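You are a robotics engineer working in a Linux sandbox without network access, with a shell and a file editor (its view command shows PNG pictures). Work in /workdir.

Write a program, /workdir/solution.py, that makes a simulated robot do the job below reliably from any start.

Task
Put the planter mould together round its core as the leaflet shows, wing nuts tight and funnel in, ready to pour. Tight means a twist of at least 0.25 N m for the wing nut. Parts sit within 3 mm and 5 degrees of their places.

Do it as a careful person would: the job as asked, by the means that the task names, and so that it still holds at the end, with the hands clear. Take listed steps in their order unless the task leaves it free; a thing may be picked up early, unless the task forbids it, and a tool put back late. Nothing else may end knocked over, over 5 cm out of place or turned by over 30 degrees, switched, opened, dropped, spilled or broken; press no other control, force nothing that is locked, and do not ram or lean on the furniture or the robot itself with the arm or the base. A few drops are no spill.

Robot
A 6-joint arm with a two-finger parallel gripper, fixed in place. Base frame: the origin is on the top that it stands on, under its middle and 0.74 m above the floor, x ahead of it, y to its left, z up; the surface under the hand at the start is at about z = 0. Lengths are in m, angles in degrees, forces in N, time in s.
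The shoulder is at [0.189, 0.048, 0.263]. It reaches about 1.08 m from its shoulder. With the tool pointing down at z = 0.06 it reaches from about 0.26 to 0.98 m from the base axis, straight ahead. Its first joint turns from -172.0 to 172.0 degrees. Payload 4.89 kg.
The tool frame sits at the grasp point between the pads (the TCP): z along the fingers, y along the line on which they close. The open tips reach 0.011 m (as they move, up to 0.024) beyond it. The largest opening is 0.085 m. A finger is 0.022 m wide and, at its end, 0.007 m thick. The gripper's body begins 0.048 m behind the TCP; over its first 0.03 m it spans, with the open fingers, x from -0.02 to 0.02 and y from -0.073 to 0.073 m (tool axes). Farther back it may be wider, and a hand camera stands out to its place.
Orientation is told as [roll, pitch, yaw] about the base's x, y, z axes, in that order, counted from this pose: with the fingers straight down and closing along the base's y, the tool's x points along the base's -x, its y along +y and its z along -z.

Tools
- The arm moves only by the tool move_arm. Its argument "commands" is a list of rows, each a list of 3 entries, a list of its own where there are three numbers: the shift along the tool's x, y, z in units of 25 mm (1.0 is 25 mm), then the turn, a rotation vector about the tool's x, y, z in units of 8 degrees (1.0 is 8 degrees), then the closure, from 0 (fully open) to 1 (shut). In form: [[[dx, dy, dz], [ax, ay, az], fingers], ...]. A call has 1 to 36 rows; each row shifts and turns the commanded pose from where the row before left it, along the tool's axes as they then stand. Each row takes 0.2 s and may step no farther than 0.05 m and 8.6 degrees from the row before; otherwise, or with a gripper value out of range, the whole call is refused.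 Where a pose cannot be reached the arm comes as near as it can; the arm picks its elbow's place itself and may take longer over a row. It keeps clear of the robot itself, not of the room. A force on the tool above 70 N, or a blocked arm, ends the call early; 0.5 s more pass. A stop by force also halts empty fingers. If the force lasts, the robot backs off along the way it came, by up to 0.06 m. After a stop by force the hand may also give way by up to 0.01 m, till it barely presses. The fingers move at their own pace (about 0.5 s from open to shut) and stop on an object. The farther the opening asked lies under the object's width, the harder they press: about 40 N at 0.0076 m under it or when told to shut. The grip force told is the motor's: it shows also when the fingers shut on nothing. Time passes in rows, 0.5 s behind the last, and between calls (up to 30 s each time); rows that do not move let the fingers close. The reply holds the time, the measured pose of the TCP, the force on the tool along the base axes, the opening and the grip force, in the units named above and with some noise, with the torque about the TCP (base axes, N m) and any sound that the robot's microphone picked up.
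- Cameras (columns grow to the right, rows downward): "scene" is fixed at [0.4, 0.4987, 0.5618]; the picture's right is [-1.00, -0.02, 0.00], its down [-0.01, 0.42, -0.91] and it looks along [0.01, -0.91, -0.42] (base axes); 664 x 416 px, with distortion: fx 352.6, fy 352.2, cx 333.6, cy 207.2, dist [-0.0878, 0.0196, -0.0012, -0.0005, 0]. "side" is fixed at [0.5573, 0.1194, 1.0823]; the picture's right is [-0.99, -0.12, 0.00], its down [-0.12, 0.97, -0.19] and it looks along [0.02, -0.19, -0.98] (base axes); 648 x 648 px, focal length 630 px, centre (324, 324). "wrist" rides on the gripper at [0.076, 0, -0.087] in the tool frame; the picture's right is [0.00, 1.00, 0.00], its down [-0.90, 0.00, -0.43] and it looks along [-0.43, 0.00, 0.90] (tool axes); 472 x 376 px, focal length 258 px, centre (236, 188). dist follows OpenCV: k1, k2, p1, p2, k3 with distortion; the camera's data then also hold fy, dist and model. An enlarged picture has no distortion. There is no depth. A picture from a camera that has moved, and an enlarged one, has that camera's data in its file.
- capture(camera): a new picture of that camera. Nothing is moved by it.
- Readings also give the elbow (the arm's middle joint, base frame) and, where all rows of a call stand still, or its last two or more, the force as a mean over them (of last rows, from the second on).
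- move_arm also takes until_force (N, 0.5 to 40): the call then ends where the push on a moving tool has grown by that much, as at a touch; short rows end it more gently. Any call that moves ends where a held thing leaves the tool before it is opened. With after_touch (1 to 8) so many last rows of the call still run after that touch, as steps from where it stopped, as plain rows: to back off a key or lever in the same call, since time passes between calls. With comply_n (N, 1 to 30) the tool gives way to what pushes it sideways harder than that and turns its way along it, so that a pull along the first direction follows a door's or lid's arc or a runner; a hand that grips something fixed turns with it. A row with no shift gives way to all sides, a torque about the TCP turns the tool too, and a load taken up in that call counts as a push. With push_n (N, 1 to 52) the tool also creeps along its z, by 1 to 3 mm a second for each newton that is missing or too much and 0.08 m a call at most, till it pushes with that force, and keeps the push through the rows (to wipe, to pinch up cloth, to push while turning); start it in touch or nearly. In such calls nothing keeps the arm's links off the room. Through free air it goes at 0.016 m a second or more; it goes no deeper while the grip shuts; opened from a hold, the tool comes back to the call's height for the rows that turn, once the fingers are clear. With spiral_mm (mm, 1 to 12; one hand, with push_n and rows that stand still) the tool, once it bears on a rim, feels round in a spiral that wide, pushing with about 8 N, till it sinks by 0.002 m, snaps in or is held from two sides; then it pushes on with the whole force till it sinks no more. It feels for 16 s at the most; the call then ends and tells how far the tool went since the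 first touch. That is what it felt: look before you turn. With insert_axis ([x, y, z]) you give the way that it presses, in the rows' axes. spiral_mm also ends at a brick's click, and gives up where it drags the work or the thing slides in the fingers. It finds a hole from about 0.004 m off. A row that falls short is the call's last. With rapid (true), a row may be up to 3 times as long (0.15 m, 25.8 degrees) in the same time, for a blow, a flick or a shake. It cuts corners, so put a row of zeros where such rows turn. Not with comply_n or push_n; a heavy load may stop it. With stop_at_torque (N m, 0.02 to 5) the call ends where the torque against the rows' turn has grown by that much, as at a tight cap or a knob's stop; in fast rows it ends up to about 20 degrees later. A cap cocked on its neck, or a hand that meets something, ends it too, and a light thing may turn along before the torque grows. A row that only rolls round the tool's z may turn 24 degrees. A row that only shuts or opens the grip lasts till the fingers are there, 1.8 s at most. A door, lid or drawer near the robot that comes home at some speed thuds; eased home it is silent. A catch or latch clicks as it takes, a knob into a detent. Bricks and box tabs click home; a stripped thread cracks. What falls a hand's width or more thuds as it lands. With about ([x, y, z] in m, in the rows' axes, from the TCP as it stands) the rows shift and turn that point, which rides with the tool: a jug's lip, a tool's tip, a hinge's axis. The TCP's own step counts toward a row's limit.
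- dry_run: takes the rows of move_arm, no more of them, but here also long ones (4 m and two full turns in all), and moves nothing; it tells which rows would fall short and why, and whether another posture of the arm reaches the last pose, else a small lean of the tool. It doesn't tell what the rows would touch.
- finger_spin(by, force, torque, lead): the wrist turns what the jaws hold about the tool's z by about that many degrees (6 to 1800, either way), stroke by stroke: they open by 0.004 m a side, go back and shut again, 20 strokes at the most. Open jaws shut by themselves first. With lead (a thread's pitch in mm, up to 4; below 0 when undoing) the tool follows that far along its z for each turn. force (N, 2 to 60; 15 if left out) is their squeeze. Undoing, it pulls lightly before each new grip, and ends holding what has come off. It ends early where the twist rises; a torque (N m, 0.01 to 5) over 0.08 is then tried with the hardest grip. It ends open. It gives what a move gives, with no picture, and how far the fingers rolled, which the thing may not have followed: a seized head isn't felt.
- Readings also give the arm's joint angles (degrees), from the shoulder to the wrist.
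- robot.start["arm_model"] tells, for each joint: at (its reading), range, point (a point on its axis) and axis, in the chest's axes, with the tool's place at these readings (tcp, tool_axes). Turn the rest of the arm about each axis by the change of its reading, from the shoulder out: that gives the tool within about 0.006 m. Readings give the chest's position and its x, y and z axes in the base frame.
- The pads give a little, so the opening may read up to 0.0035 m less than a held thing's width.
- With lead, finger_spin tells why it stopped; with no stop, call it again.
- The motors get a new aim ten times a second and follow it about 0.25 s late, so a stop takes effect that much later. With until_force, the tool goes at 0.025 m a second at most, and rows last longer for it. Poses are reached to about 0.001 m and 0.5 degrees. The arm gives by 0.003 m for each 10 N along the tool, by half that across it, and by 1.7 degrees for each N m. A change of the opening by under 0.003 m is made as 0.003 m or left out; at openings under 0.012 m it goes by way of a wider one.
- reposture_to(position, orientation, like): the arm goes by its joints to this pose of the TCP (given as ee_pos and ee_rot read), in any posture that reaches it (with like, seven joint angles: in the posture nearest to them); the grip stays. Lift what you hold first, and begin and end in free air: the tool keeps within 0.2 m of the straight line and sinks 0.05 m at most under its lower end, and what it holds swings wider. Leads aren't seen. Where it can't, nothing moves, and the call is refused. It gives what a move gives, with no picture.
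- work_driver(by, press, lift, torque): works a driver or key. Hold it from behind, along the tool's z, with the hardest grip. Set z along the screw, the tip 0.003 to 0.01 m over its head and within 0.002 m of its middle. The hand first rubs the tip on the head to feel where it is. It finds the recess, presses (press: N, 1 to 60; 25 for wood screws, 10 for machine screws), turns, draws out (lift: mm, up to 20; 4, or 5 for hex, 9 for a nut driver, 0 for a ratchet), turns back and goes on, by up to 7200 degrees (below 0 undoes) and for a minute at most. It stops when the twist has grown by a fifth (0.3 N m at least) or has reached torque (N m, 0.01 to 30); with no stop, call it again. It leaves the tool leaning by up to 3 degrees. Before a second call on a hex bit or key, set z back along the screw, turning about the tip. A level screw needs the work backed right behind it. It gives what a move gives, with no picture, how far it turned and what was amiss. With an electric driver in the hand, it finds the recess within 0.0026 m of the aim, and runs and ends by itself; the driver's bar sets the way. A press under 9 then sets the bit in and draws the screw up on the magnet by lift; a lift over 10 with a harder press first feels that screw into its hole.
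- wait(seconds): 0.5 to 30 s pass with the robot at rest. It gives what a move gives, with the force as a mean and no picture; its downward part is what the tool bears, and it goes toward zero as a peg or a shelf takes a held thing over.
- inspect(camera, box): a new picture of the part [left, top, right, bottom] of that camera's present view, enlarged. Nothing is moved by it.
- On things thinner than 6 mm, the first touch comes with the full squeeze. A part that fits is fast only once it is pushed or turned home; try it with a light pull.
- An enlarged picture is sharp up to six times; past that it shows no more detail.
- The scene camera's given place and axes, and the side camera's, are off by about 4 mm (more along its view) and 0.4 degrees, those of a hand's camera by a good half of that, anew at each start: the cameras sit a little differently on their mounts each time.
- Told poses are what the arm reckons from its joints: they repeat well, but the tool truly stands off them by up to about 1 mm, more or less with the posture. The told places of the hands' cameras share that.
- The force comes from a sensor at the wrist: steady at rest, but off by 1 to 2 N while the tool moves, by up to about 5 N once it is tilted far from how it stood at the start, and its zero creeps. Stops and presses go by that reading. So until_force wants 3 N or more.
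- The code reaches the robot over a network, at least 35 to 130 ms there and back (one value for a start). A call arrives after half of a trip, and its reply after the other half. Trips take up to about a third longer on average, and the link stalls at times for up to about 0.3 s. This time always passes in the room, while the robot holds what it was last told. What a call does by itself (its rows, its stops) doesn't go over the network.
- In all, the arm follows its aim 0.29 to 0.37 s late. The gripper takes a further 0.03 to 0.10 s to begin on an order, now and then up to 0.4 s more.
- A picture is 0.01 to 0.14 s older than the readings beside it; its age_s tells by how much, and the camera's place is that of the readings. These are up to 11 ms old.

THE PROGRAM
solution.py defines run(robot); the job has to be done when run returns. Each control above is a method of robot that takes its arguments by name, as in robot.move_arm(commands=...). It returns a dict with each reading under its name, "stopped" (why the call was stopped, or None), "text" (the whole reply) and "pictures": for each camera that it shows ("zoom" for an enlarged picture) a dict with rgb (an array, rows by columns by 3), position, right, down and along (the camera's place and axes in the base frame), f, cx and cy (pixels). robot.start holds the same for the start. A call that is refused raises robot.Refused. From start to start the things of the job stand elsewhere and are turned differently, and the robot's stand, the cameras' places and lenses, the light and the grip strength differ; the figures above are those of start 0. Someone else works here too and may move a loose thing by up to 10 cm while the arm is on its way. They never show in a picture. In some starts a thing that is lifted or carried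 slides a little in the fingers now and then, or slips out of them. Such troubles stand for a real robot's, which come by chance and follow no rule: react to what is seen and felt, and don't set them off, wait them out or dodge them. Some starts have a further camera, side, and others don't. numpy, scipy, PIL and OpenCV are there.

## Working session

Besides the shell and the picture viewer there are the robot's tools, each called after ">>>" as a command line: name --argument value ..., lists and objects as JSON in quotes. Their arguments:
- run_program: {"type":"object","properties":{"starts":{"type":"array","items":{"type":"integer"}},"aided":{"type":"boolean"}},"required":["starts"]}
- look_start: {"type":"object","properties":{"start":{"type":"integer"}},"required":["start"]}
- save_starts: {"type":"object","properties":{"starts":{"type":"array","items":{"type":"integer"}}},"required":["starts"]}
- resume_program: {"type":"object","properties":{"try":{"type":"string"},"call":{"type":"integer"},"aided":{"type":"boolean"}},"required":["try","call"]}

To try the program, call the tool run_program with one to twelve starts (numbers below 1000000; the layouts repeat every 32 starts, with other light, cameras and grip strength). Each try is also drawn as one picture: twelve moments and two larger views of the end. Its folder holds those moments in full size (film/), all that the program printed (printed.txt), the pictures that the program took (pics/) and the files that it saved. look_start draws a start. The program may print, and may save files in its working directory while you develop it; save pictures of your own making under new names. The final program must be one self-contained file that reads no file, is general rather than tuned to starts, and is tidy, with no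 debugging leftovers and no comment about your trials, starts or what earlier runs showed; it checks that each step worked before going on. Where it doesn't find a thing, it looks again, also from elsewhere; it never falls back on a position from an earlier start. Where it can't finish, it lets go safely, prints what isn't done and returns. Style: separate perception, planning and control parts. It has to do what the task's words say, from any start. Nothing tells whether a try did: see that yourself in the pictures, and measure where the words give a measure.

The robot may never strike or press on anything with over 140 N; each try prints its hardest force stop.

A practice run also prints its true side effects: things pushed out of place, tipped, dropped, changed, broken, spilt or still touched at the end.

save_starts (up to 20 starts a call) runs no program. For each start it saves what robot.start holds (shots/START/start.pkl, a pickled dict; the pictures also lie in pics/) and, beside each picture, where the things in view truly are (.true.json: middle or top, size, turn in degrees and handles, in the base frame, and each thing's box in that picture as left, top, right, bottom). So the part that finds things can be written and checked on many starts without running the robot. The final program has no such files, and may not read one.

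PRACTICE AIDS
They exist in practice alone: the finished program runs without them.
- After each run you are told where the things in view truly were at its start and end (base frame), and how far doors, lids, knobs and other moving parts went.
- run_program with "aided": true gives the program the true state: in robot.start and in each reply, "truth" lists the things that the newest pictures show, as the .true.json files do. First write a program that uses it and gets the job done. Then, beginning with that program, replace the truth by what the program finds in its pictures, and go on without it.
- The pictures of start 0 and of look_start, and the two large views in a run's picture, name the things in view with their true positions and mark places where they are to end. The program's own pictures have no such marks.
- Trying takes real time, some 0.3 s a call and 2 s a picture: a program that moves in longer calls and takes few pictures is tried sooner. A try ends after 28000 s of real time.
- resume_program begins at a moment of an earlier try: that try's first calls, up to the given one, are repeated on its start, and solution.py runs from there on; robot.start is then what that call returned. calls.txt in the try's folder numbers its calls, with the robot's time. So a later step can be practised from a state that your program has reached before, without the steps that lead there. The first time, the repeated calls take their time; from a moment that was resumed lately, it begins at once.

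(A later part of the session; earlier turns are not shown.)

```bash
cd /workdir; cat src/f_arm.py src/g1_scout.py
```

```text
# ======================================================================================
# Control: the arm and its camera
# ======================================================================================

class Mishap(Exception):
    """A step went wrong in a way that looking again and another attempt may put right."""


class Missing(Exception):
    """The job cannot go on."""


class Arm:
    """Turns tool poses into rows, and keeps the latest readings. Its aim is the pose last commanded."""

    def __init__(self, robot):
        self.robot, self.offset = robot, np.zeros(3)
        self.read(robot.start)
        self.aim, self.opening = self.pose, FULL_OPENING

    def read(self, reply):
        turned = Rotation.from_euler("xyz", reply["ee_rot"], degrees=True).as_matrix()
        self.pose = frame(turned, self.offset + reply["ee_pos"]) @ TOOL_DOWN
        self.force, self.torque = np.array(reply["ft_force"]), np.array(reply["torque"])
        self.width, self.joints = reply["width"], np.delete(reply["joint angles"], 2)
        return reply["stopped"]

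    def follow(self, poses, **options):
        """Goes through the poses, one a row; returns why the arm stopped early, or None."""
        for first in range(0, len(poses), 36):
            way = [self.aim] + poses[first:first + 36]
            closure = float(np.clip(1 - self.opening / FULL_OPENING, 0, 1))
            steps = [inverse(a) @ b for a, b in zip(way, way[1:])]
            rows = [[(s[:3, 3] / 0.025).tolist(), (np.degrees(rotation_vector(s)) / 8).tolist(), closure] for s in steps]
            try:
                reply = self.robot.move_arm(commands=rows, **options)
            except self.robot.Refused as refusal:
                raise Mishap(f"a move was refused: {refusal}")
            stopped = self.read(reply)
            if not stopped and ("out of reach" in reply["text"] or self._miss(way[-1]) > 8):
                stopped = "the arm fell short"
            if stopped:
                nearest = min((p for a, b in zip(way, way[1:]) for p in straight(a, b, 0.5 * MM, 0.5)), key=self._miss)
                self.aim = nearest if self._miss(nearest) < 1 else self.pose
                return stopped
            self.aim = way[-1]
        return None

    def _miss(self, pose):
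        return np.linalg.norm(np.divide(gap(self.pose, pose), (2.5 * MM, 2.0)))

    def go(self, *poses, step=0.02, **options):
        """Goes straight from pose to pose."""
        return self.follow([p for a, b in zip([self.aim, *poses], poses) for p in straight(a, b, step)], **options)

    def travel(self, legs):
        for leg in legs:
            self._take_stock()
            stopped = self.follow(straight(self.aim, leg[0], 0.049, 8.5) + leg[1:])
            if stopped:
                raise Mishap(f"stopped on the way: {stopped}")
        self._take_stock()

    def _take_stock(self):
        """Rows add up on the commanded pose, so a free arm that stands well off its aim has had another aim."""
        if max(np.divide(gap(self.pose, self.aim), (1.6 * MM, 0.75))) > 1:
            self.aim = self.pose

    def grip(self, opening):
        self.opening = opening
        return self.follow([self.aim])

    def settle(self, pose):
        """Steers the tool closely to a pose; returns why the arm stopped early, or None."""
        stopped = None
        for _ in range(3):
            if not stopped and max(np.divide(gap(self.pose, pose), (0.5 * MM, 0.5))) > 1:
                stopped = self.go(self.steered(pose), step=0.01)
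        return stopped

    def steered(self, pose):
        """The pose to aim at so that the tool, which stands a little off its aim, arrives at the given one."""
        return frame((pose @ inverse(self.pose) @ self.aim)[:3, :3], pose[:3, 3] + self.aim[:3, 3] - self.pose[:3, 3])


class Eyes:
    """Takes pictures with the hand's camera."""

    def __init__(self, robot, arm):
        self.robot, self.arm, self.lens = robot, arm, np.zeros(7)
        self.sample = robot.capture(camera="wrist")["pictures"]["wrist"]
        self.mount = inverse(arm.pose) @ Picture(self.sample, self.lens, np.eye(4), arm.width).told

    def align(self, tools, pictures):
        """Finds the camera's mount, and the offset between the arm's readings and the pictures' told places."""
        terms = np.vstack([np.c_[np.eye(3, 2), tool[:3, :3]] for tool in tools] + [0.1 * np.eye(2, 5)])
        places = np.concatenate([picture.told[:3, 3] - tool[:3, 3] for tool, picture in zip(tools, pictures)] + [[0, 0]])
        x = np.linalg.lstsq(terms, places, rcond=None)[0]
        turns = Rotation.from_matrix([(inverse(tool) @ picture.told)[:3, :3] for tool, picture in zip(tools, pictures)])
        self.mount = frame(turns.mean().as_matrix(), x[2:])
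        self.arm.offset[:2] += x[:2]
        self.arm.aim = shift(*x[:2]) @ self.arm.aim

    def wide(self):
        return self._picture(self.robot.capture(camera="wrist")["pictures"]["wrist"])

    def close(self, points, margin=0.012):
        """A picture enlarged on some points and their surroundings."""
        view = Picture(self.sample, self.lens, self.mount, self.arm.width)
        view.told = self.arm.pose @ self.mount
        return self.enlarged(np.clip(view.pixels(points), 0, view.size), margin * view.pixels_per_metre(points.mean(axis=0)))

    def enlarged(self, pixels, margin):
        whole = np.array(self.sample["rgb"].shape[1::-1])
        share = np.max((np.ptp(pixels, axis=0) + 2 * margin) / whole)
        if share > 0.85:
            return self.wide()
        size = np.rint(whole * max(share, 0.2))
        corner = np.clip(np.rint((pixels.min(axis=0) + pixels.max(axis=0) - size) / 2), 0, whole - size)
        reply = self.robot.inspect(camera="wrist", box=[int(v) for v in (*corner, *(corner + size))])
        return self._picture(reply["pictures"]["zoom"])

    def _picture(self, data):
        picture = Picture(data, self.lens, self.mount, self.arm.width)
        self.arm.pose = picture.tool
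        return picture


# ======================================================================================
# Control: looking for things
# ======================================================================================

class Scout:
    """Carries the camera about to keep the world up to date."""

    def __init__(self, robot):
        self.arm, self.kinematics, self.world = Arm(robot), Kinematics(robot.start), World()
        self.eyes = Eyes(robot, self.arm)
        self.used_views, self.checked = [], []

    def space(self, but=None):
        return Space(self.kinematics, self.world.clouds(but), self.world.wall)

    def travel(self, pose, opening, load=None):
        legs = Router(self.space(), opening, load).route(self.arm.aim, pose)
        if legs is None:
            raise Mishap("no free way")
        self.arm.travel(legs)

    def go_to_see(self, target, distance, **wishes):
        """Brings a target into view; whether there is a way."""
        space = self.space()
        for pose in itertools.islice(viewpoints(space, self.eyes.mount, target, distance, self.arm.joints, **wishes), 3):
            legs = Router(space, self.arm.opening).route(self.arm.aim, pose)
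            if legs:
                try:
                    self.arm.travel(legs)
                    return True
                except Mishap as mishap:
                    print(f"Looking from elsewhere: {mishap}.")
        return False

    def survey(self):
        """Maps the table from high above, finds the leaflet, the plate and the parts, and calibrates the camera."""
        floor, base, space = self.world.floor, self.kinematics.base, self.space()
        azimuth, pictures = heading(self.arm.pose[:3, 3] - base), []
        waiting = [a for a in wrap(azimuth + 30.0 * np.arange(-5, 6)) if space.admits(outlook(base, a), FULL_OPENING, 0.01)]
        over_table = waiting
        while over_table:
            azimuth = min(over_table, key=lambda a: abs(a - azimuth))
            waiting.remove(azimuth)
            self.travel(outlook(base, azimuth), self.arm.opening)
            pictures.append(self.eyes.wide())
            floor.add_bare(pictures[-1])
            ahead = np.array([base + 0.5 * turn("z", a)[:3, 0] for a in waiting]).reshape(-1, 3)
            over_table = list(itertools.compress(waiting, floor.at(floor.inside(0), ahead)))
        self.world.place_leaflet(pictures)
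        floor.foreign = floor.inside(0.015) & ~floor.bare
        for picture in pictures:
            floor.foreign &= ~floor.cells_of(picture, hidden_by(picture, self.world.things()) & ~picture.hand_mask)
        self.sweep(0.45, lambda: False)
        self.find_plate()
        self.calibrate()
        self.world.place_leaflet(pictures)

    def calibrate(self):
        """Corrects the camera's told place by looking at the plate from several sides."""
        plate, tools, pictures = self.world.plate, [], []
        first = np.copysign(120, -self.arm.joints[5])
        for roll, distance in ((first / 2, 0.5), (first, 0.22), (0, 0.22), (-first, 0.22)):
            if self.go_to_see(plate.pose[:3, 3] + 0.04 * UP, distance, rolls=roll + np.array([-20, 0, 20])):
                tools.append(self.arm.pose)
                pictures.append(self.eyes.close(plate.points))
        plate.pose[2, 3] = 0.0
        fit = Fit([plate], pictures, leeway(4, 4, 1, 0, 0, 2), self.world.scattered,
                  lens_spread=np.r_[leeway(2.5, 2.5, 3, 0.3, 0.3, 0.3), 0.003])
        if len(pictures) < 2 or fit.score < 0.6:
            self.world.plate_lost = True
            raise Mishap("the plate is not where it was seen")
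        self.eyes.align(tools, pictures)
        self.eyes.lens += fit.lens_change
        plate.pose = fit.poses[0]

    def sweep(self, distance, done, everywhere=False, kind=None):
        """Looks at whatever is unknown on the table, or at all of it, till done() holds; also for strays of a kind."""
        floor, (normal, offset) = self.world.floor, self.world.wall
        x, y, _ = floor.cells.transpose(2, 0, 1)
        waiting = floor.near(self.kinematics.base, 1.12) & (floor.cells @ normal < offset)
        waiting &= (x > PLINTH.vertices[:, 0].max()) | (np.abs(y - PLINTH.vertices[:, 1].mean()) > 0.2)
        while not done():
            wanted = waiting & ((floor.inside(0.02) if everywhere else floor.occupied) | floor.frontier)
            target = floor.densest(wanted, 0.4 * distance, self.arm.pose[:3, 3])
            if target is None:
                return
            waiting &= ~floor.near(target, 0.2 * distance)
            if self.go_to_see(target, distance, used=self.used_views):
                picture = self.world.observe(self.eyes)
                sharp = ~widened(np.pad(picture.hand_mask[1:-1, 1:-1], 1, constant_values=True), 25)
                waiting &= ~(floor.cells_of(picture, sharp) & floor.near(target, 0.8 * distance))
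                if kind and not done():
                    self.follow_traces(kind, picture)

    def search(self, kind, done):
        """Looks ever closer and more widely for a part of a kind, till done() holds; whether it does."""
        self.sweep(0.3, done)
        for distance in (0.42, 0.3):
            self.checked = []
            if kind is not PLATE:
                self.look_round(self.world.plate.centre, kind, done)
            self.sweep(distance, done, True, None if kind is PLATE else kind)
        return done()

    def look_round(self, place, kind, done):
        """Looks at a place from several sides, till done() holds."""
        used = []
        while len(used) < 3 and not done() and self.go_to_see(place, 0.33, used=used):
            picture = self.world.observe(self.eyes)
            used.append(picture.eye)
            if not done():
                self.follow_traces(kind, picture)

    def follow_traces(self, kind, picture):
        """Looks closely at whatever has a kind's colour in a picture and is not yet known, till it finds such a part."""
        world = self.world
        witness = Witness(picture, kind, world.things())
        for place in witness.places(world.floor.region(picture) | np.isfinite(witness.depth))[:3]:
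            if all(np.linalg.norm((place - other)[:2]) > 0.04 for other in self.checked):
                self.checked.append(place)
                part = self.stray_at(kind, place)
                if part and part.grade > (0.55 if kind is NUT else 0.66):
                    world.add_stray(part)
                    return

    def stray_at(self, kind, place, but=None):
        """The part of a kind that shows best near a place from several sides, in whatever attitude; or None."""
        witnesses, known = [], self.world.things(but)
        for margin in (0.05, 0.04, 0.015, 0.015):
            if self.go_to_see(place, 0.2 + kind.radius, used=[witness.picture.eye for witness in witnesses], size=0.03):
                picture = self.eyes.close(place + kind.radius * np.vstack([np.eye(3), -np.eye(3)]), margin)
                witnesses.append(Witness(picture, kind, known))
                place = meeting_point(witnesses, place, kind.radius)
        if sum(witness.traces.any() for witness in witnesses) < 2:
            return None
        return recognise_stray(witnesses, kind, known, place)

    def find_plate(self):
        world = self.world
        if world.plate_lost and world.plate and self.go_to_see(world.plate.centre, 0.35):
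            if not world.locate_mould(self.eyes.wide(), world.newest):
                world.observe(self.eyes)
        if not self.search(PLATE, lambda: not world.plate_lost):
            raise Missing("the plate was not found")

    def find_lost(self):
        """Looks for the part that has got away, first where it was last."""
        world, kind, self.checked = self.world, self.world.lost.kind, []
        self.look_round(world.lost.centre, kind, lambda: world.accounts_for(kind))
        world.lost = None
        self.search(kind, lambda: world.accounts_for(kind))

    def find(self, kind, rank):
        """The best ranked loose part of a kind, as it shows from near by."""
        world = self.world
        for _ in range(8):
            self.find_plate()
            if not self.search(kind, lambda: world.loose_of(kind)):
                world.forget_loose()
                if not self.search(kind, lambda: world.loose_of(kind)):
                    raise Missing(f"a {kind.name} was not found")
            part = min(world.loose_of(kind), key=rank)
            if not self.go_to_see(part.centre, 0.28, used=self.used_views, size=part.kind.radius + 0.03):
                raise Mishap(f"the {kind.name} is out of sight")
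            self.used_views.append(apply(self.arm.pose, self.eyes.mount[:3, 3]))
            seen = world.examine(self.eyes, part)
            if seen is None:
                world.lost = part
                self.find_lost()
            elif not world.plate_lost:
                return seen if seen.stray or seen.grade > (0.45 if kind is NUT else 0.65) else self.second_look(seen)
        raise Mishap(f"the {kind.name} does not show clearly")

    def second_look(self, part):
        """A part that shows poorly as it would lie on the table may lean on something."""
        stray = self.stray_at(part.kind, part.centre, but=part)
        if stray is None or stray.grade < part.grade + 0.1 or np.linalg.norm(stray.centre - part.centre) > 0.04:
            return part
        self.world.loose.remove(part)
        self.world.add_stray(stray)
        return stray
```

```bash
cd /workdir; cat src/g2_hand.py src/h_job.py
```

```text
# ======================================================================================
# Control: taking parts up, setting them down and seating them
# ======================================================================================

class Hand:
    """Moves one part at a time. While it holds one, `hold` is that part's pose in the tool frame."""

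    OVER_STUDS = 0.15

    def __init__(self, scout):
        self.scout, self.arm, self.eyes, self.world = scout, scout.arm, scout.eyes, scout.world
        self.holding, self.grasp, self.hold, self.origin = False, None, None, None

    @property
    def part(self):
        return Part(self.grasp.kind, self.arm.pose @ self.hold)

    @property
    def gripping(self):
        return self.holding and self.arm.width > 0.6 * self.grasp.pinch.width

    def pick(self, part, grasp):
        arm, planned, pinch = self.arm, part.pose, grasp.pinch
        arm.opening = pinch.opening
        self.scout.travel(backed_off(part.pose @ grasp.tool, Planner.APPROACH), arm.opening)
        if not locate([part], self.eyes.close(part.points), play_of(part, 2.5, 3), self.world.things(but=part)):
            raise Mishap(f"the {part.kind.name} is not where it was seen")
        if max(np.divide(gap(planned, part.pose), (0.006, 10))) > 1:
            raise Mishap(f"the {part.kind.name} lies otherwise than planned for")
        grasp = min((other for other in grasps_of(part) if other.pinch is pinch),
                    key=lambda other: gap(other.tool, grasp.tool)[1], default=grasp)
        tool = part.pose @ grasp.tool
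        if arm.go(backed_off(tool, 0.045), backed_off(tool, 0.02), step=0.005, until_force=8) or arm.go(
                arm.steered(tool), step=0.004, until_force=8):
            self.let_go(pinch)
            raise Mishap(f"the hand met something on its way to the {part.kind.name}")
        if not self._shut_on(pinch, part.points[:, 2].min() * part.stray):
            self.let_go(pinch)
            raise Mishap(f"the fingers did not close on the {part.kind.name} as planned")
        self.holding, self.grasp, self.hold, self.origin = True, grasp, inverse(arm.pose) @ part.pose, arm.aim
        self.world.loose.remove(part)
        if self._move(shift(z=0.025) @ arm.aim, step=0.008, **({"until_force": 15} if part.stray else {})):
            raise Mishap(f"the {part.kind.name} is caught on something")

    def _shut_on(self, pinch, ground):
        """Whether the fingers stop where they should. They reach farther as they shut, so near the ground they feel for it."""
        arm, planned, openings = self.arm, self.arm.pose, [0]
        spread, shut = (apply(arm.pose, box_corners(*hand_boxes(width)))[:2, :, 2].min() for width in (arm.width, pinch.width))
        if shut < ground + 3 * MM:
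            touched = arm.go(shift(z=ground - spread - 5 * MM) @ arm.aim, step=1.5 * MM, until_force=4)
            arm.settle(shift(z=spread - shut + 0.6 * MM) @ arm.pose if touched else planned)
            openings.insert(0, pinch.width - 6 * MM)
        for opening in openings:
            arm.grip(opening)
            if abs(arm.width - pinch.width) > 4 * MM:
                return False
        return True

    def set_down(self, goal):
        """Sets the held part on the table, the same way up as in the goal as far as there is room for that."""
        self._carry(shift(z=0.03) @ goal)
        self._look_at_held()
        part, space = self.part, self.scout.space()
        levelled = swung(part.pose, part.pose[:3, :3] @ goal[2, :3], UP)
        for pose in straight(part.pose, levelled, degrees=3)[::-1] + [part.pose]:
            pose = shift(z=-apply(pose, part.kind.points)[:, 2].min()) @ pose
            if space.admits(shift(z=2.5 * MM) @ pose @ inverse(self.hold), self.grasp.pinch.opening, 2 * MM):
                break
        self._steer(shift(z=0.01) @ pose)
        self._move(self._aim_for(shift(z=-3 * MM) @ pose), step=0.002, until_force=5)
        if self.part.points[:, 2].min() > 5 * MM:
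            raise Mishap(f"the {part.kind.name} met something above the table")
        self.world.loose.append(self.part)
        self.let_go(self.grasp.pinch)

    def insert(self, seat, place):
        """Lowers the held part into its seat, at a place in the plate's frame, till it rests; keeps hold of it."""
        low = seat.entry + Planner.HOVER
        if self.OVER_STUDS - place[2, 3] > low + 0.025:
            self._carry(shift(z=self.OVER_STUDS - place[2, 3]) @ self.world.plate.pose @ place)
            self._look_at_both()
        for force in (8, 15, 25):
            self._carry(shift(z=low) @ self.world.plate.pose @ place)
            self._look_at_both()
            goal = self.world.plate.pose @ place
            if not self.scout.space().admits(goal @ inverse(self.hold), self.grasp.pinch.width + 0.008, 0.5 * MM):
                raise Mishap(f"the {seat.kind.name} has slid too far in the fingers")
            self._lower(seat, goal, low, min(force, 8) if seat.kind is NUT else force)
            if self.part.pose[2, 3] - goal[2, 3] < (2.5 if seat.kind is NUT else 1.5) * MM:
                return
            self._move(self._aim_for(shift(z=low) @ goal), step=0.008)
        raise Mishap(f"the {seat.kind.name} does not go into its place")

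    def _lower(self, seat, goal, height, force):
        """A side piece comes down a little outside its place, clear of its neighbours, and is then drawn in."""
        outward = shift(*goal[:3, 0] * 3 * MM) if seat.kind is SIDE else np.eye(4)
        self._steer(shift(z=height) @ outward @ goal)
        way = [shift(z=7 * MM) @ outward @ goal, shift(z=6 * MM) @ goal] if seat.kind is SIDE else []
        if not way or not self._move(*map(self._aim_for, way), step=0.005, until_force=force):
            self._move(self._aim_for(shift(z=-2.5 * MM) @ goal), step=0.002, until_force=force)

    def shove(self, part, start, end):
        """Pushes a part with the shut fingers; it then has to be found again."""
        arm = self.arm
        arm.grip(0)
        self.scout.travel(shift(z=0.05) @ start, 0)
        if not arm.go(arm.steered(start), step=0.005, until_force=6):
            arm.go(arm.steered(end), step=0.005, until_force=8)
        self.world.loose.remove(part)
        self.world.lost = Part(part.kind, shift(*0.8 * (arm.pose - start)[:2, 3]) @ part.pose)
        arm.go(shift(z=0.05) @ arm.aim, step=0.012)

    def let_go(self, pinch):
        self.arm.grip(pinch.opening)
        self.holding = False
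        self.arm.go(backed_off(self.arm.aim, Planner.APPROACH), step=0.012)

    def put_back(self):
        """Lowers what is still held where it came from, or else where the hand is, till it touches, and lets it go."""
        arm, kind = self.arm, self.grasp.kind
        if arm.width > 3 * MM:
            try:
                if np.linalg.norm((self.part.centre - self.world.plate.centre)[:2]) < 0.12:
                    arm.go(shift(z=max(0.01, self.OVER_STUDS - self.part.points[:, 2].min())) @ arm.aim)
                self._carry(shift(z=0.04) @ self.origin @ self.hold)
            except Mishap as mishap:
                print(f"Setting it down here: {mishap}.")
        if arm.width > 3 * MM:
            arm.go(shift(z=self.origin[2, 3] - arm.aim[2, 3] - 2 * MM) @ arm.aim, step=0.004, until_force=5)
        self.world.lost = self.part if self.gripping else Part(kind, kind.lying(0, *self.part.centre[:2], 0))
        if arm.width > 3 * MM:
            self.let_go(self.grasp.pinch)
        self.holding, arm.opening = False, self.grasp.pinch.opening

    def _aim_for(self, pose):
        return self.arm.steered(pose @ inverse(self.hold))

    def _move(self, *poses, **options):
        stopped = self.arm.go(*poses, **options)
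        self._check_grip(None if "until_force" in options else stopped)
        return stopped

    def _check_grip(self, stopped):
        if not self.gripping:
            raise Mishap(f"the {self.grasp.kind.name} slipped out of the fingers")
        if stopped:
            raise Mishap(f"stopped with the {self.grasp.kind.name}: {stopped}")

    def _carry(self, pose):
        self.scout.travel(pose @ inverse(self.hold), self.grasp.pinch.width, apply(self.hold, self.grasp.kind.points[::3]))

    def _steer(self, pose):
        self._check_grip(self.arm.settle(pose @ inverse(self.hold)))

    def _look_at_held(self):
        """Finds how the part sits in the fingers; whether it shows there."""
        picture = self.eyes.close(self.part.points)
        part = self.part
        pads = self.arm.pose @ shift(z=finger_reach(self.arm.width) - 0.006)
        spun = part.kind.period or self.grasp.slant > 3 or part.kind is COLLAR
        shows = locate([part], picture, leeway(2, 0.7, 2, 1.5, 4, 2 if spun else 0), self.world.things(), about=pads)
        self.hold = inverse(picture.tool) @ part.pose
        return shows

    def _look_at_both(self):
        if not self._look_at_held():
            raise Mishap(f"the {self.grasp.kind.name} does not show between the fingers")
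        if not self.world.locate_mould(self.eyes.wide(), self.part):
            raise Mishap("the mould is not where it was seen")


# ======================================================================================
# Control: screwing a wing nut down
# ======================================================================================

class NutDriver:
    """Takes a nut that sits on its stud by the hub, and runs it down in half turns."""

    THREAD, PRESS, HOVER, WIDE = 7.2 * MM, 1.5 * MM, 0.04, 0.054
    LAST_ROLL, TIGHT = 90.0, 0.5

    def __init__(self, scout):
        self.scout, self.arm, self.eyes, self.world = scout, scout.arm, scout.eyes, scout.world
        self.lean = np.eye(4)

    def screw_down(self, seat):
        self._choose_lean(seat)
        wings = heading((self.world.plate.pose @ self._look(seat))[:3, 0])
        self._tighten(seat, wings)
        place = self._look(seat)
        if seat.pose[2, 3] - place[2, 3] < self.THREAD - 3 * MM:
            raise Mishap("the wing nut is stiff before it is down")
        self.world.accept(seat.pose @ shift(z=-self.THREAD) @ turn("z", heading(place[:3, 0])))

    def _tool(self, seat, wings):
        """The pose in which the pads take the hub, with their tips just above the clamp bar."""
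        hub = (self.world.plate.pose @ seat.pose)[:3, 3] + (9 * MM - self.THREAD) * UP
        return shift(*hub) @ self.lean @ shift(z=finger_reach(0.017) - 4.5 * MM) @ turn("z", wings) @ TOOL_DOWN

    def _hover(self, seat, roll):
        outward = heading((self.world.plate.pose @ seat.pose)[:3, 3] - self.scout.kinematics.base)
        return backed_off(self._tool(seat, outward + roll), self.HOVER)

    def _choose_lean(self, seat):
        """The hand stands upright over the stud, or leans as little as the arm needs to get there."""
        space = self.scout.space()
        for angle, way in itertools.product(range(9), range(0, 360, 30)):
            self.lean = turn("z", way) @ turn("y", angle) @ turn("z", -way)
            if space.admits(self._hover(seat, 0), self.WIDE, 2 * MM):
                return
        raise Mishap("the stud is out of reach")

    def _look(self, seat):
        """The nut's place on its stud, as it shows from above."""
        world = self.world
        self.arm.opening = self.WIDE
        for roll in (0, 70, -70):
            self.scout.travel(self._hover(seat, roll), self.WIDE)
            if not world.locate_mould(self.eyes.wide(), world.newest):
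                raise Mishap("the mould is not where it was seen")
            middle = world.plate.pose @ seat.pose @ shift(z=-self.THREAD / 2)
            nuts = [Part(NUT, middle @ turn("z", yaw)) for yaw in range(0, 180, 30)]
            picture = self.eyes.close(np.vstack([nut.points for nut in nuts]))
            fit = max((Fit([nut], [picture], leeway(0.6, 0.6, 3, 2, 2, 10), world.things()) for nut in nuts),
                      key=lambda fit: fit.score)
            if fit.score > 0.5:
                world.on_trial = (seat, inverse(world.plate.pose) @ fit.poses[0])
                return world.on_trial[1]
        world.lost, world.on_trial = world.newest, None
        raise Mishap("the wing nut is not on its stud")

    def _tighten(self, seat, wings):
        """Turns the nut, whose wings have the given heading, till it is tight."""
        arm = self.arm
        tool = self._tool(seat, heading(arm.pose[:3, 1]) - 90)
        arm.go(arm.steered(backed_off(tool, self.HOVER)))
        if arm.go(arm.steered(tool), step=0.005, until_force=8):
            raise Mishap("the hand met something on its way to the wing nut")
        axis = arm.steered(tool)[:3, 3]
        for _ in range(30):
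            arm.go(frame(arm.aim[:3, :3], axis), step=0.004)
            self._roll(wrap(arm.joints[5] + heading(arm.pose[:3, 0]) - wings + 75, 180) - 75 - arm.joints[5], 22.5)
            idle_force, idle_torque = arm.force, arm.torque[2]
            arm.grip(0)
            if not 0.013 < arm.width < 0.023:
                arm.grip(self.WIDE)
                raise Mishap("the fingers did not close on the wing nut's hub")
            arm.go(shift(z=-self.PRESS) @ arm.aim)
            stopped = self._roll(self.LAST_ROLL - arm.joints[5], 12, stop_at_torque=0.15)
            axis[:2] += np.clip(0.1 * (arm.force - idle_force)[:2], -1, 1) * MM
            tight = stopped and self._pull_tight(idle_torque)
            wings = heading(arm.pose[:3, 0])
            arm.grip(self.WIDE)
            if tight:
                return
        raise Mishap("the wing nut does not come tight")

    def _pull_tight(self, idle_torque):
        """Turns on in small steps while the nut resists; whether its twist came to what is wanted."""
        arm, high = self.arm, 0
        for step in range(20):
            arm.follow([arm.aim @ turn("z", 3.5)] * 3)
            twist_now = arm.torque[2] - idle_torque
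            high = high + 1 if twist_now > self.TIGHT - 0.05 else 0
            if high == 2 or twist_now > self.TIGHT + 0.15:
                return True
            if arm.joints[5] > 165 or (step > 2 and twist_now < 0.1):
                break
        return False

    def _roll(self, degrees, step, **options):
        angles = np.linspace(0, degrees, int(abs(degrees) / step) + 2)[1:]
        return self.arm.follow([self.arm.aim @ turn("z", angle) for angle in angles], **options)


# ======================================================================================
# The job
# ======================================================================================

class Job:
    """Works through the leaflet's steps; after a mishap it frees the hand, looks again and tries anew."""

    ATTEMPTS = 20

    def __init__(self, robot):
        self.scout, self.seats = Scout(robot), leaflet_steps()
        self.arm, self.world, self.hand = self.scout.arm, self.scout.world, Hand(self.scout)
        self.driver, self.doubted = NutDriver(self.scout), []
        self.start_afresh()

    def start_afresh(self):
        """Forgets the grasps, parts, spots and views that have been tried for the last seat."""
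        self.shunned, self.misfits, self.awkward, self.used_spots, self.scout.used_views = [], [], [], [], []

    @property
    def open_seats(self):
        return [seat for seat in self.seats if seat not in self.world.seated]

    def run(self):
        try:
            self.persist(self.prepare, 3)
            self.start_afresh()
            for seat in self.seats:
                self.persist(lambda: self.advance(seat), self.ATTEMPTS)
                self.start_afresh()
        except Missing as reason:
            print(f"Stopped: {reason}. Not in place: {', '.join(seat.kind.name for seat in self.open_seats)}.")
        else:
            print("The mould is assembled, the wing nuts are tight and the funnel is in.")
        self.stand_clear()

    def persist(self, action, attempts):
        for _ in range(attempts):
            try:
                if action():
                    return
            except Mishap as mishap:
                print(f"Trying again: {mishap}.")
                self.recover()
        raise Missing("too many attempts failed")

    def prepare(self):
        self.scout.survey()
        return True

    def advance(self, last):
        """Brings a part a step nearer to the first open seat; whether all seats up to the given one are filled."""
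        world = self.world
        self.scout.find_plate()
        if world.lost:
            self.clear_up()
        while self.doubted and not world.on_trial:
            world.on_trial = (self.doubted[0], world.seated.pop(self.doubted.pop(0)))
            self.confirm()
        if not world.on_trial:
            self.fetch(self.open_seats[0])
        if world.on_trial and world.on_trial[0].kind is NUT:
            self.driver.screw_down(world.on_trial[0])
        elif world.on_trial:
            self.confirm()
        return not set(self.open_seats) & set(self.seats[:self.seats.index(last) + 1])

    def clear_up(self):
        """Finds the lost part. One lost at the mould may have knocked what stands free there out of its place."""
        world = self.world
        if np.linalg.norm((world.lost.centre - world.plate.centre)[:2]) < 0.15 and world.lost.kind in (SIDE, COLLAR):
            self.doubted = [seat for seat in world.seated if seat.kind is SIDE]
        self.scout.find_lost()

    def fetch(self, seat):
        """Puts a part into the seat, or down where it can be taken better."""
        world, hand = self.world, self.hand
        part = self.scout.find(seat.kind, self.rank)
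        space = self.scout.space(but=part)
        spots = free_spots(world.floor, space, part, self.used_spots[-2:])
        unfit = [pinch for pinch in self.misfits if self.misfits.count(pinch) > 1]
        plan = Planner(space, part, seat.goals(world.plate), spots, self.shunned, unfit).first_transfer()
        if plan is None:
            return self.make_way(part, space)
        grasp, stop = plan
        self.shunned.append(part.pose @ grasp.tool)
        hand.pick(part, grasp)
        if stop.grasps is not None:
            hand.set_down(stop.pose)
            self.shunned, self.used_spots = [], self.used_spots + [stop.pose[:2, 3]]
            return
        place = inverse(world.plate.pose) @ stop.pose
        try:
            hand.insert(seat, place)
        except Mishap:
            if not hand.gripping and np.linalg.norm((hand.part.pose - stop.pose)[:2, 3]) < 0.03:
                world.on_trial = (seat, place)
            self.misfits += [grasp.pinch] * hand.gripping
            raise
        hand.let_go(grasp.pinch)
        world.on_trial = (seat, place)

    def make_way(self, part, space):
        """A part that cannot be taken is next planned for with fewer scruples, and after that pushed elsewhere."""
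        self.awkward.append(part.centre)
        if not part.stray or self.misfits:
            part.stray, self.misfits = True, []
            return
        stroke = shove_of(space, part, self.world.floor)
        if stroke is None:
            raise Mishap(f"there is no way to take the {part.kind.name}")
        self.hand.shove(part, *stroke)

    def rank(self, part):
        troubles = sum(np.linalg.norm(part.centre - place) < 0.03 for place in self.awkward)
        in_the_way = np.linalg.norm((part.centre - self.world.plate.centre)[:2]) < 0.1
        return troubles - 2.5 * in_the_way + np.linalg.norm(part.centre - self.arm.pose[:3, 3])

    def confirm(self):
        """Counts the part on trial as seated if it shows in its place, else as lost."""
        world, scout = self.world, self.scout
        for view in range(3):
            if view:
                scout.go_to_see(world.newest.centre, 0.2, used=scout.used_views)
                if not world.locate_mould(scout.eyes.wide(), world.newest):
                    raise Mishap("the mould is not where it was seen")
            scout.used_views.append(apply(self.arm.pose, scout.eyes.mount[:3, 3]))
            part, goal = world.newest, world.newest
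            spread = leeway(1.5, 1.5, 1.5, 1.5, 1.5, 2 if part.kind.period else 0)
            shows = locate([part], scout.eyes.close(part.points), spread, world.things())
            if shows and np.linalg.norm(part.centre - goal.centre) < 2.5 * MM and gap(part.pose, goal.pose)[1] < 4:
                return world.accept(world.on_trial[1])
        world.lost, world.on_trial = goal, None
        raise Mishap(f"the {part.kind.name} does not sit in its place")

    def recover(self):
        if self.hand.holding and self.world.on_trial:
            self.hand.let_go(self.hand.grasp.pinch)
        elif self.hand.holding:
            self.hand.put_back()

    def stand_clear(self):
        try:
            if self.world.plate:
                self.scout.go_to_see(self.world.plate.centre, 0.45)
        except Mishap as mishap:
            print(mishap)


def run(robot):
    Job(robot).run()
```

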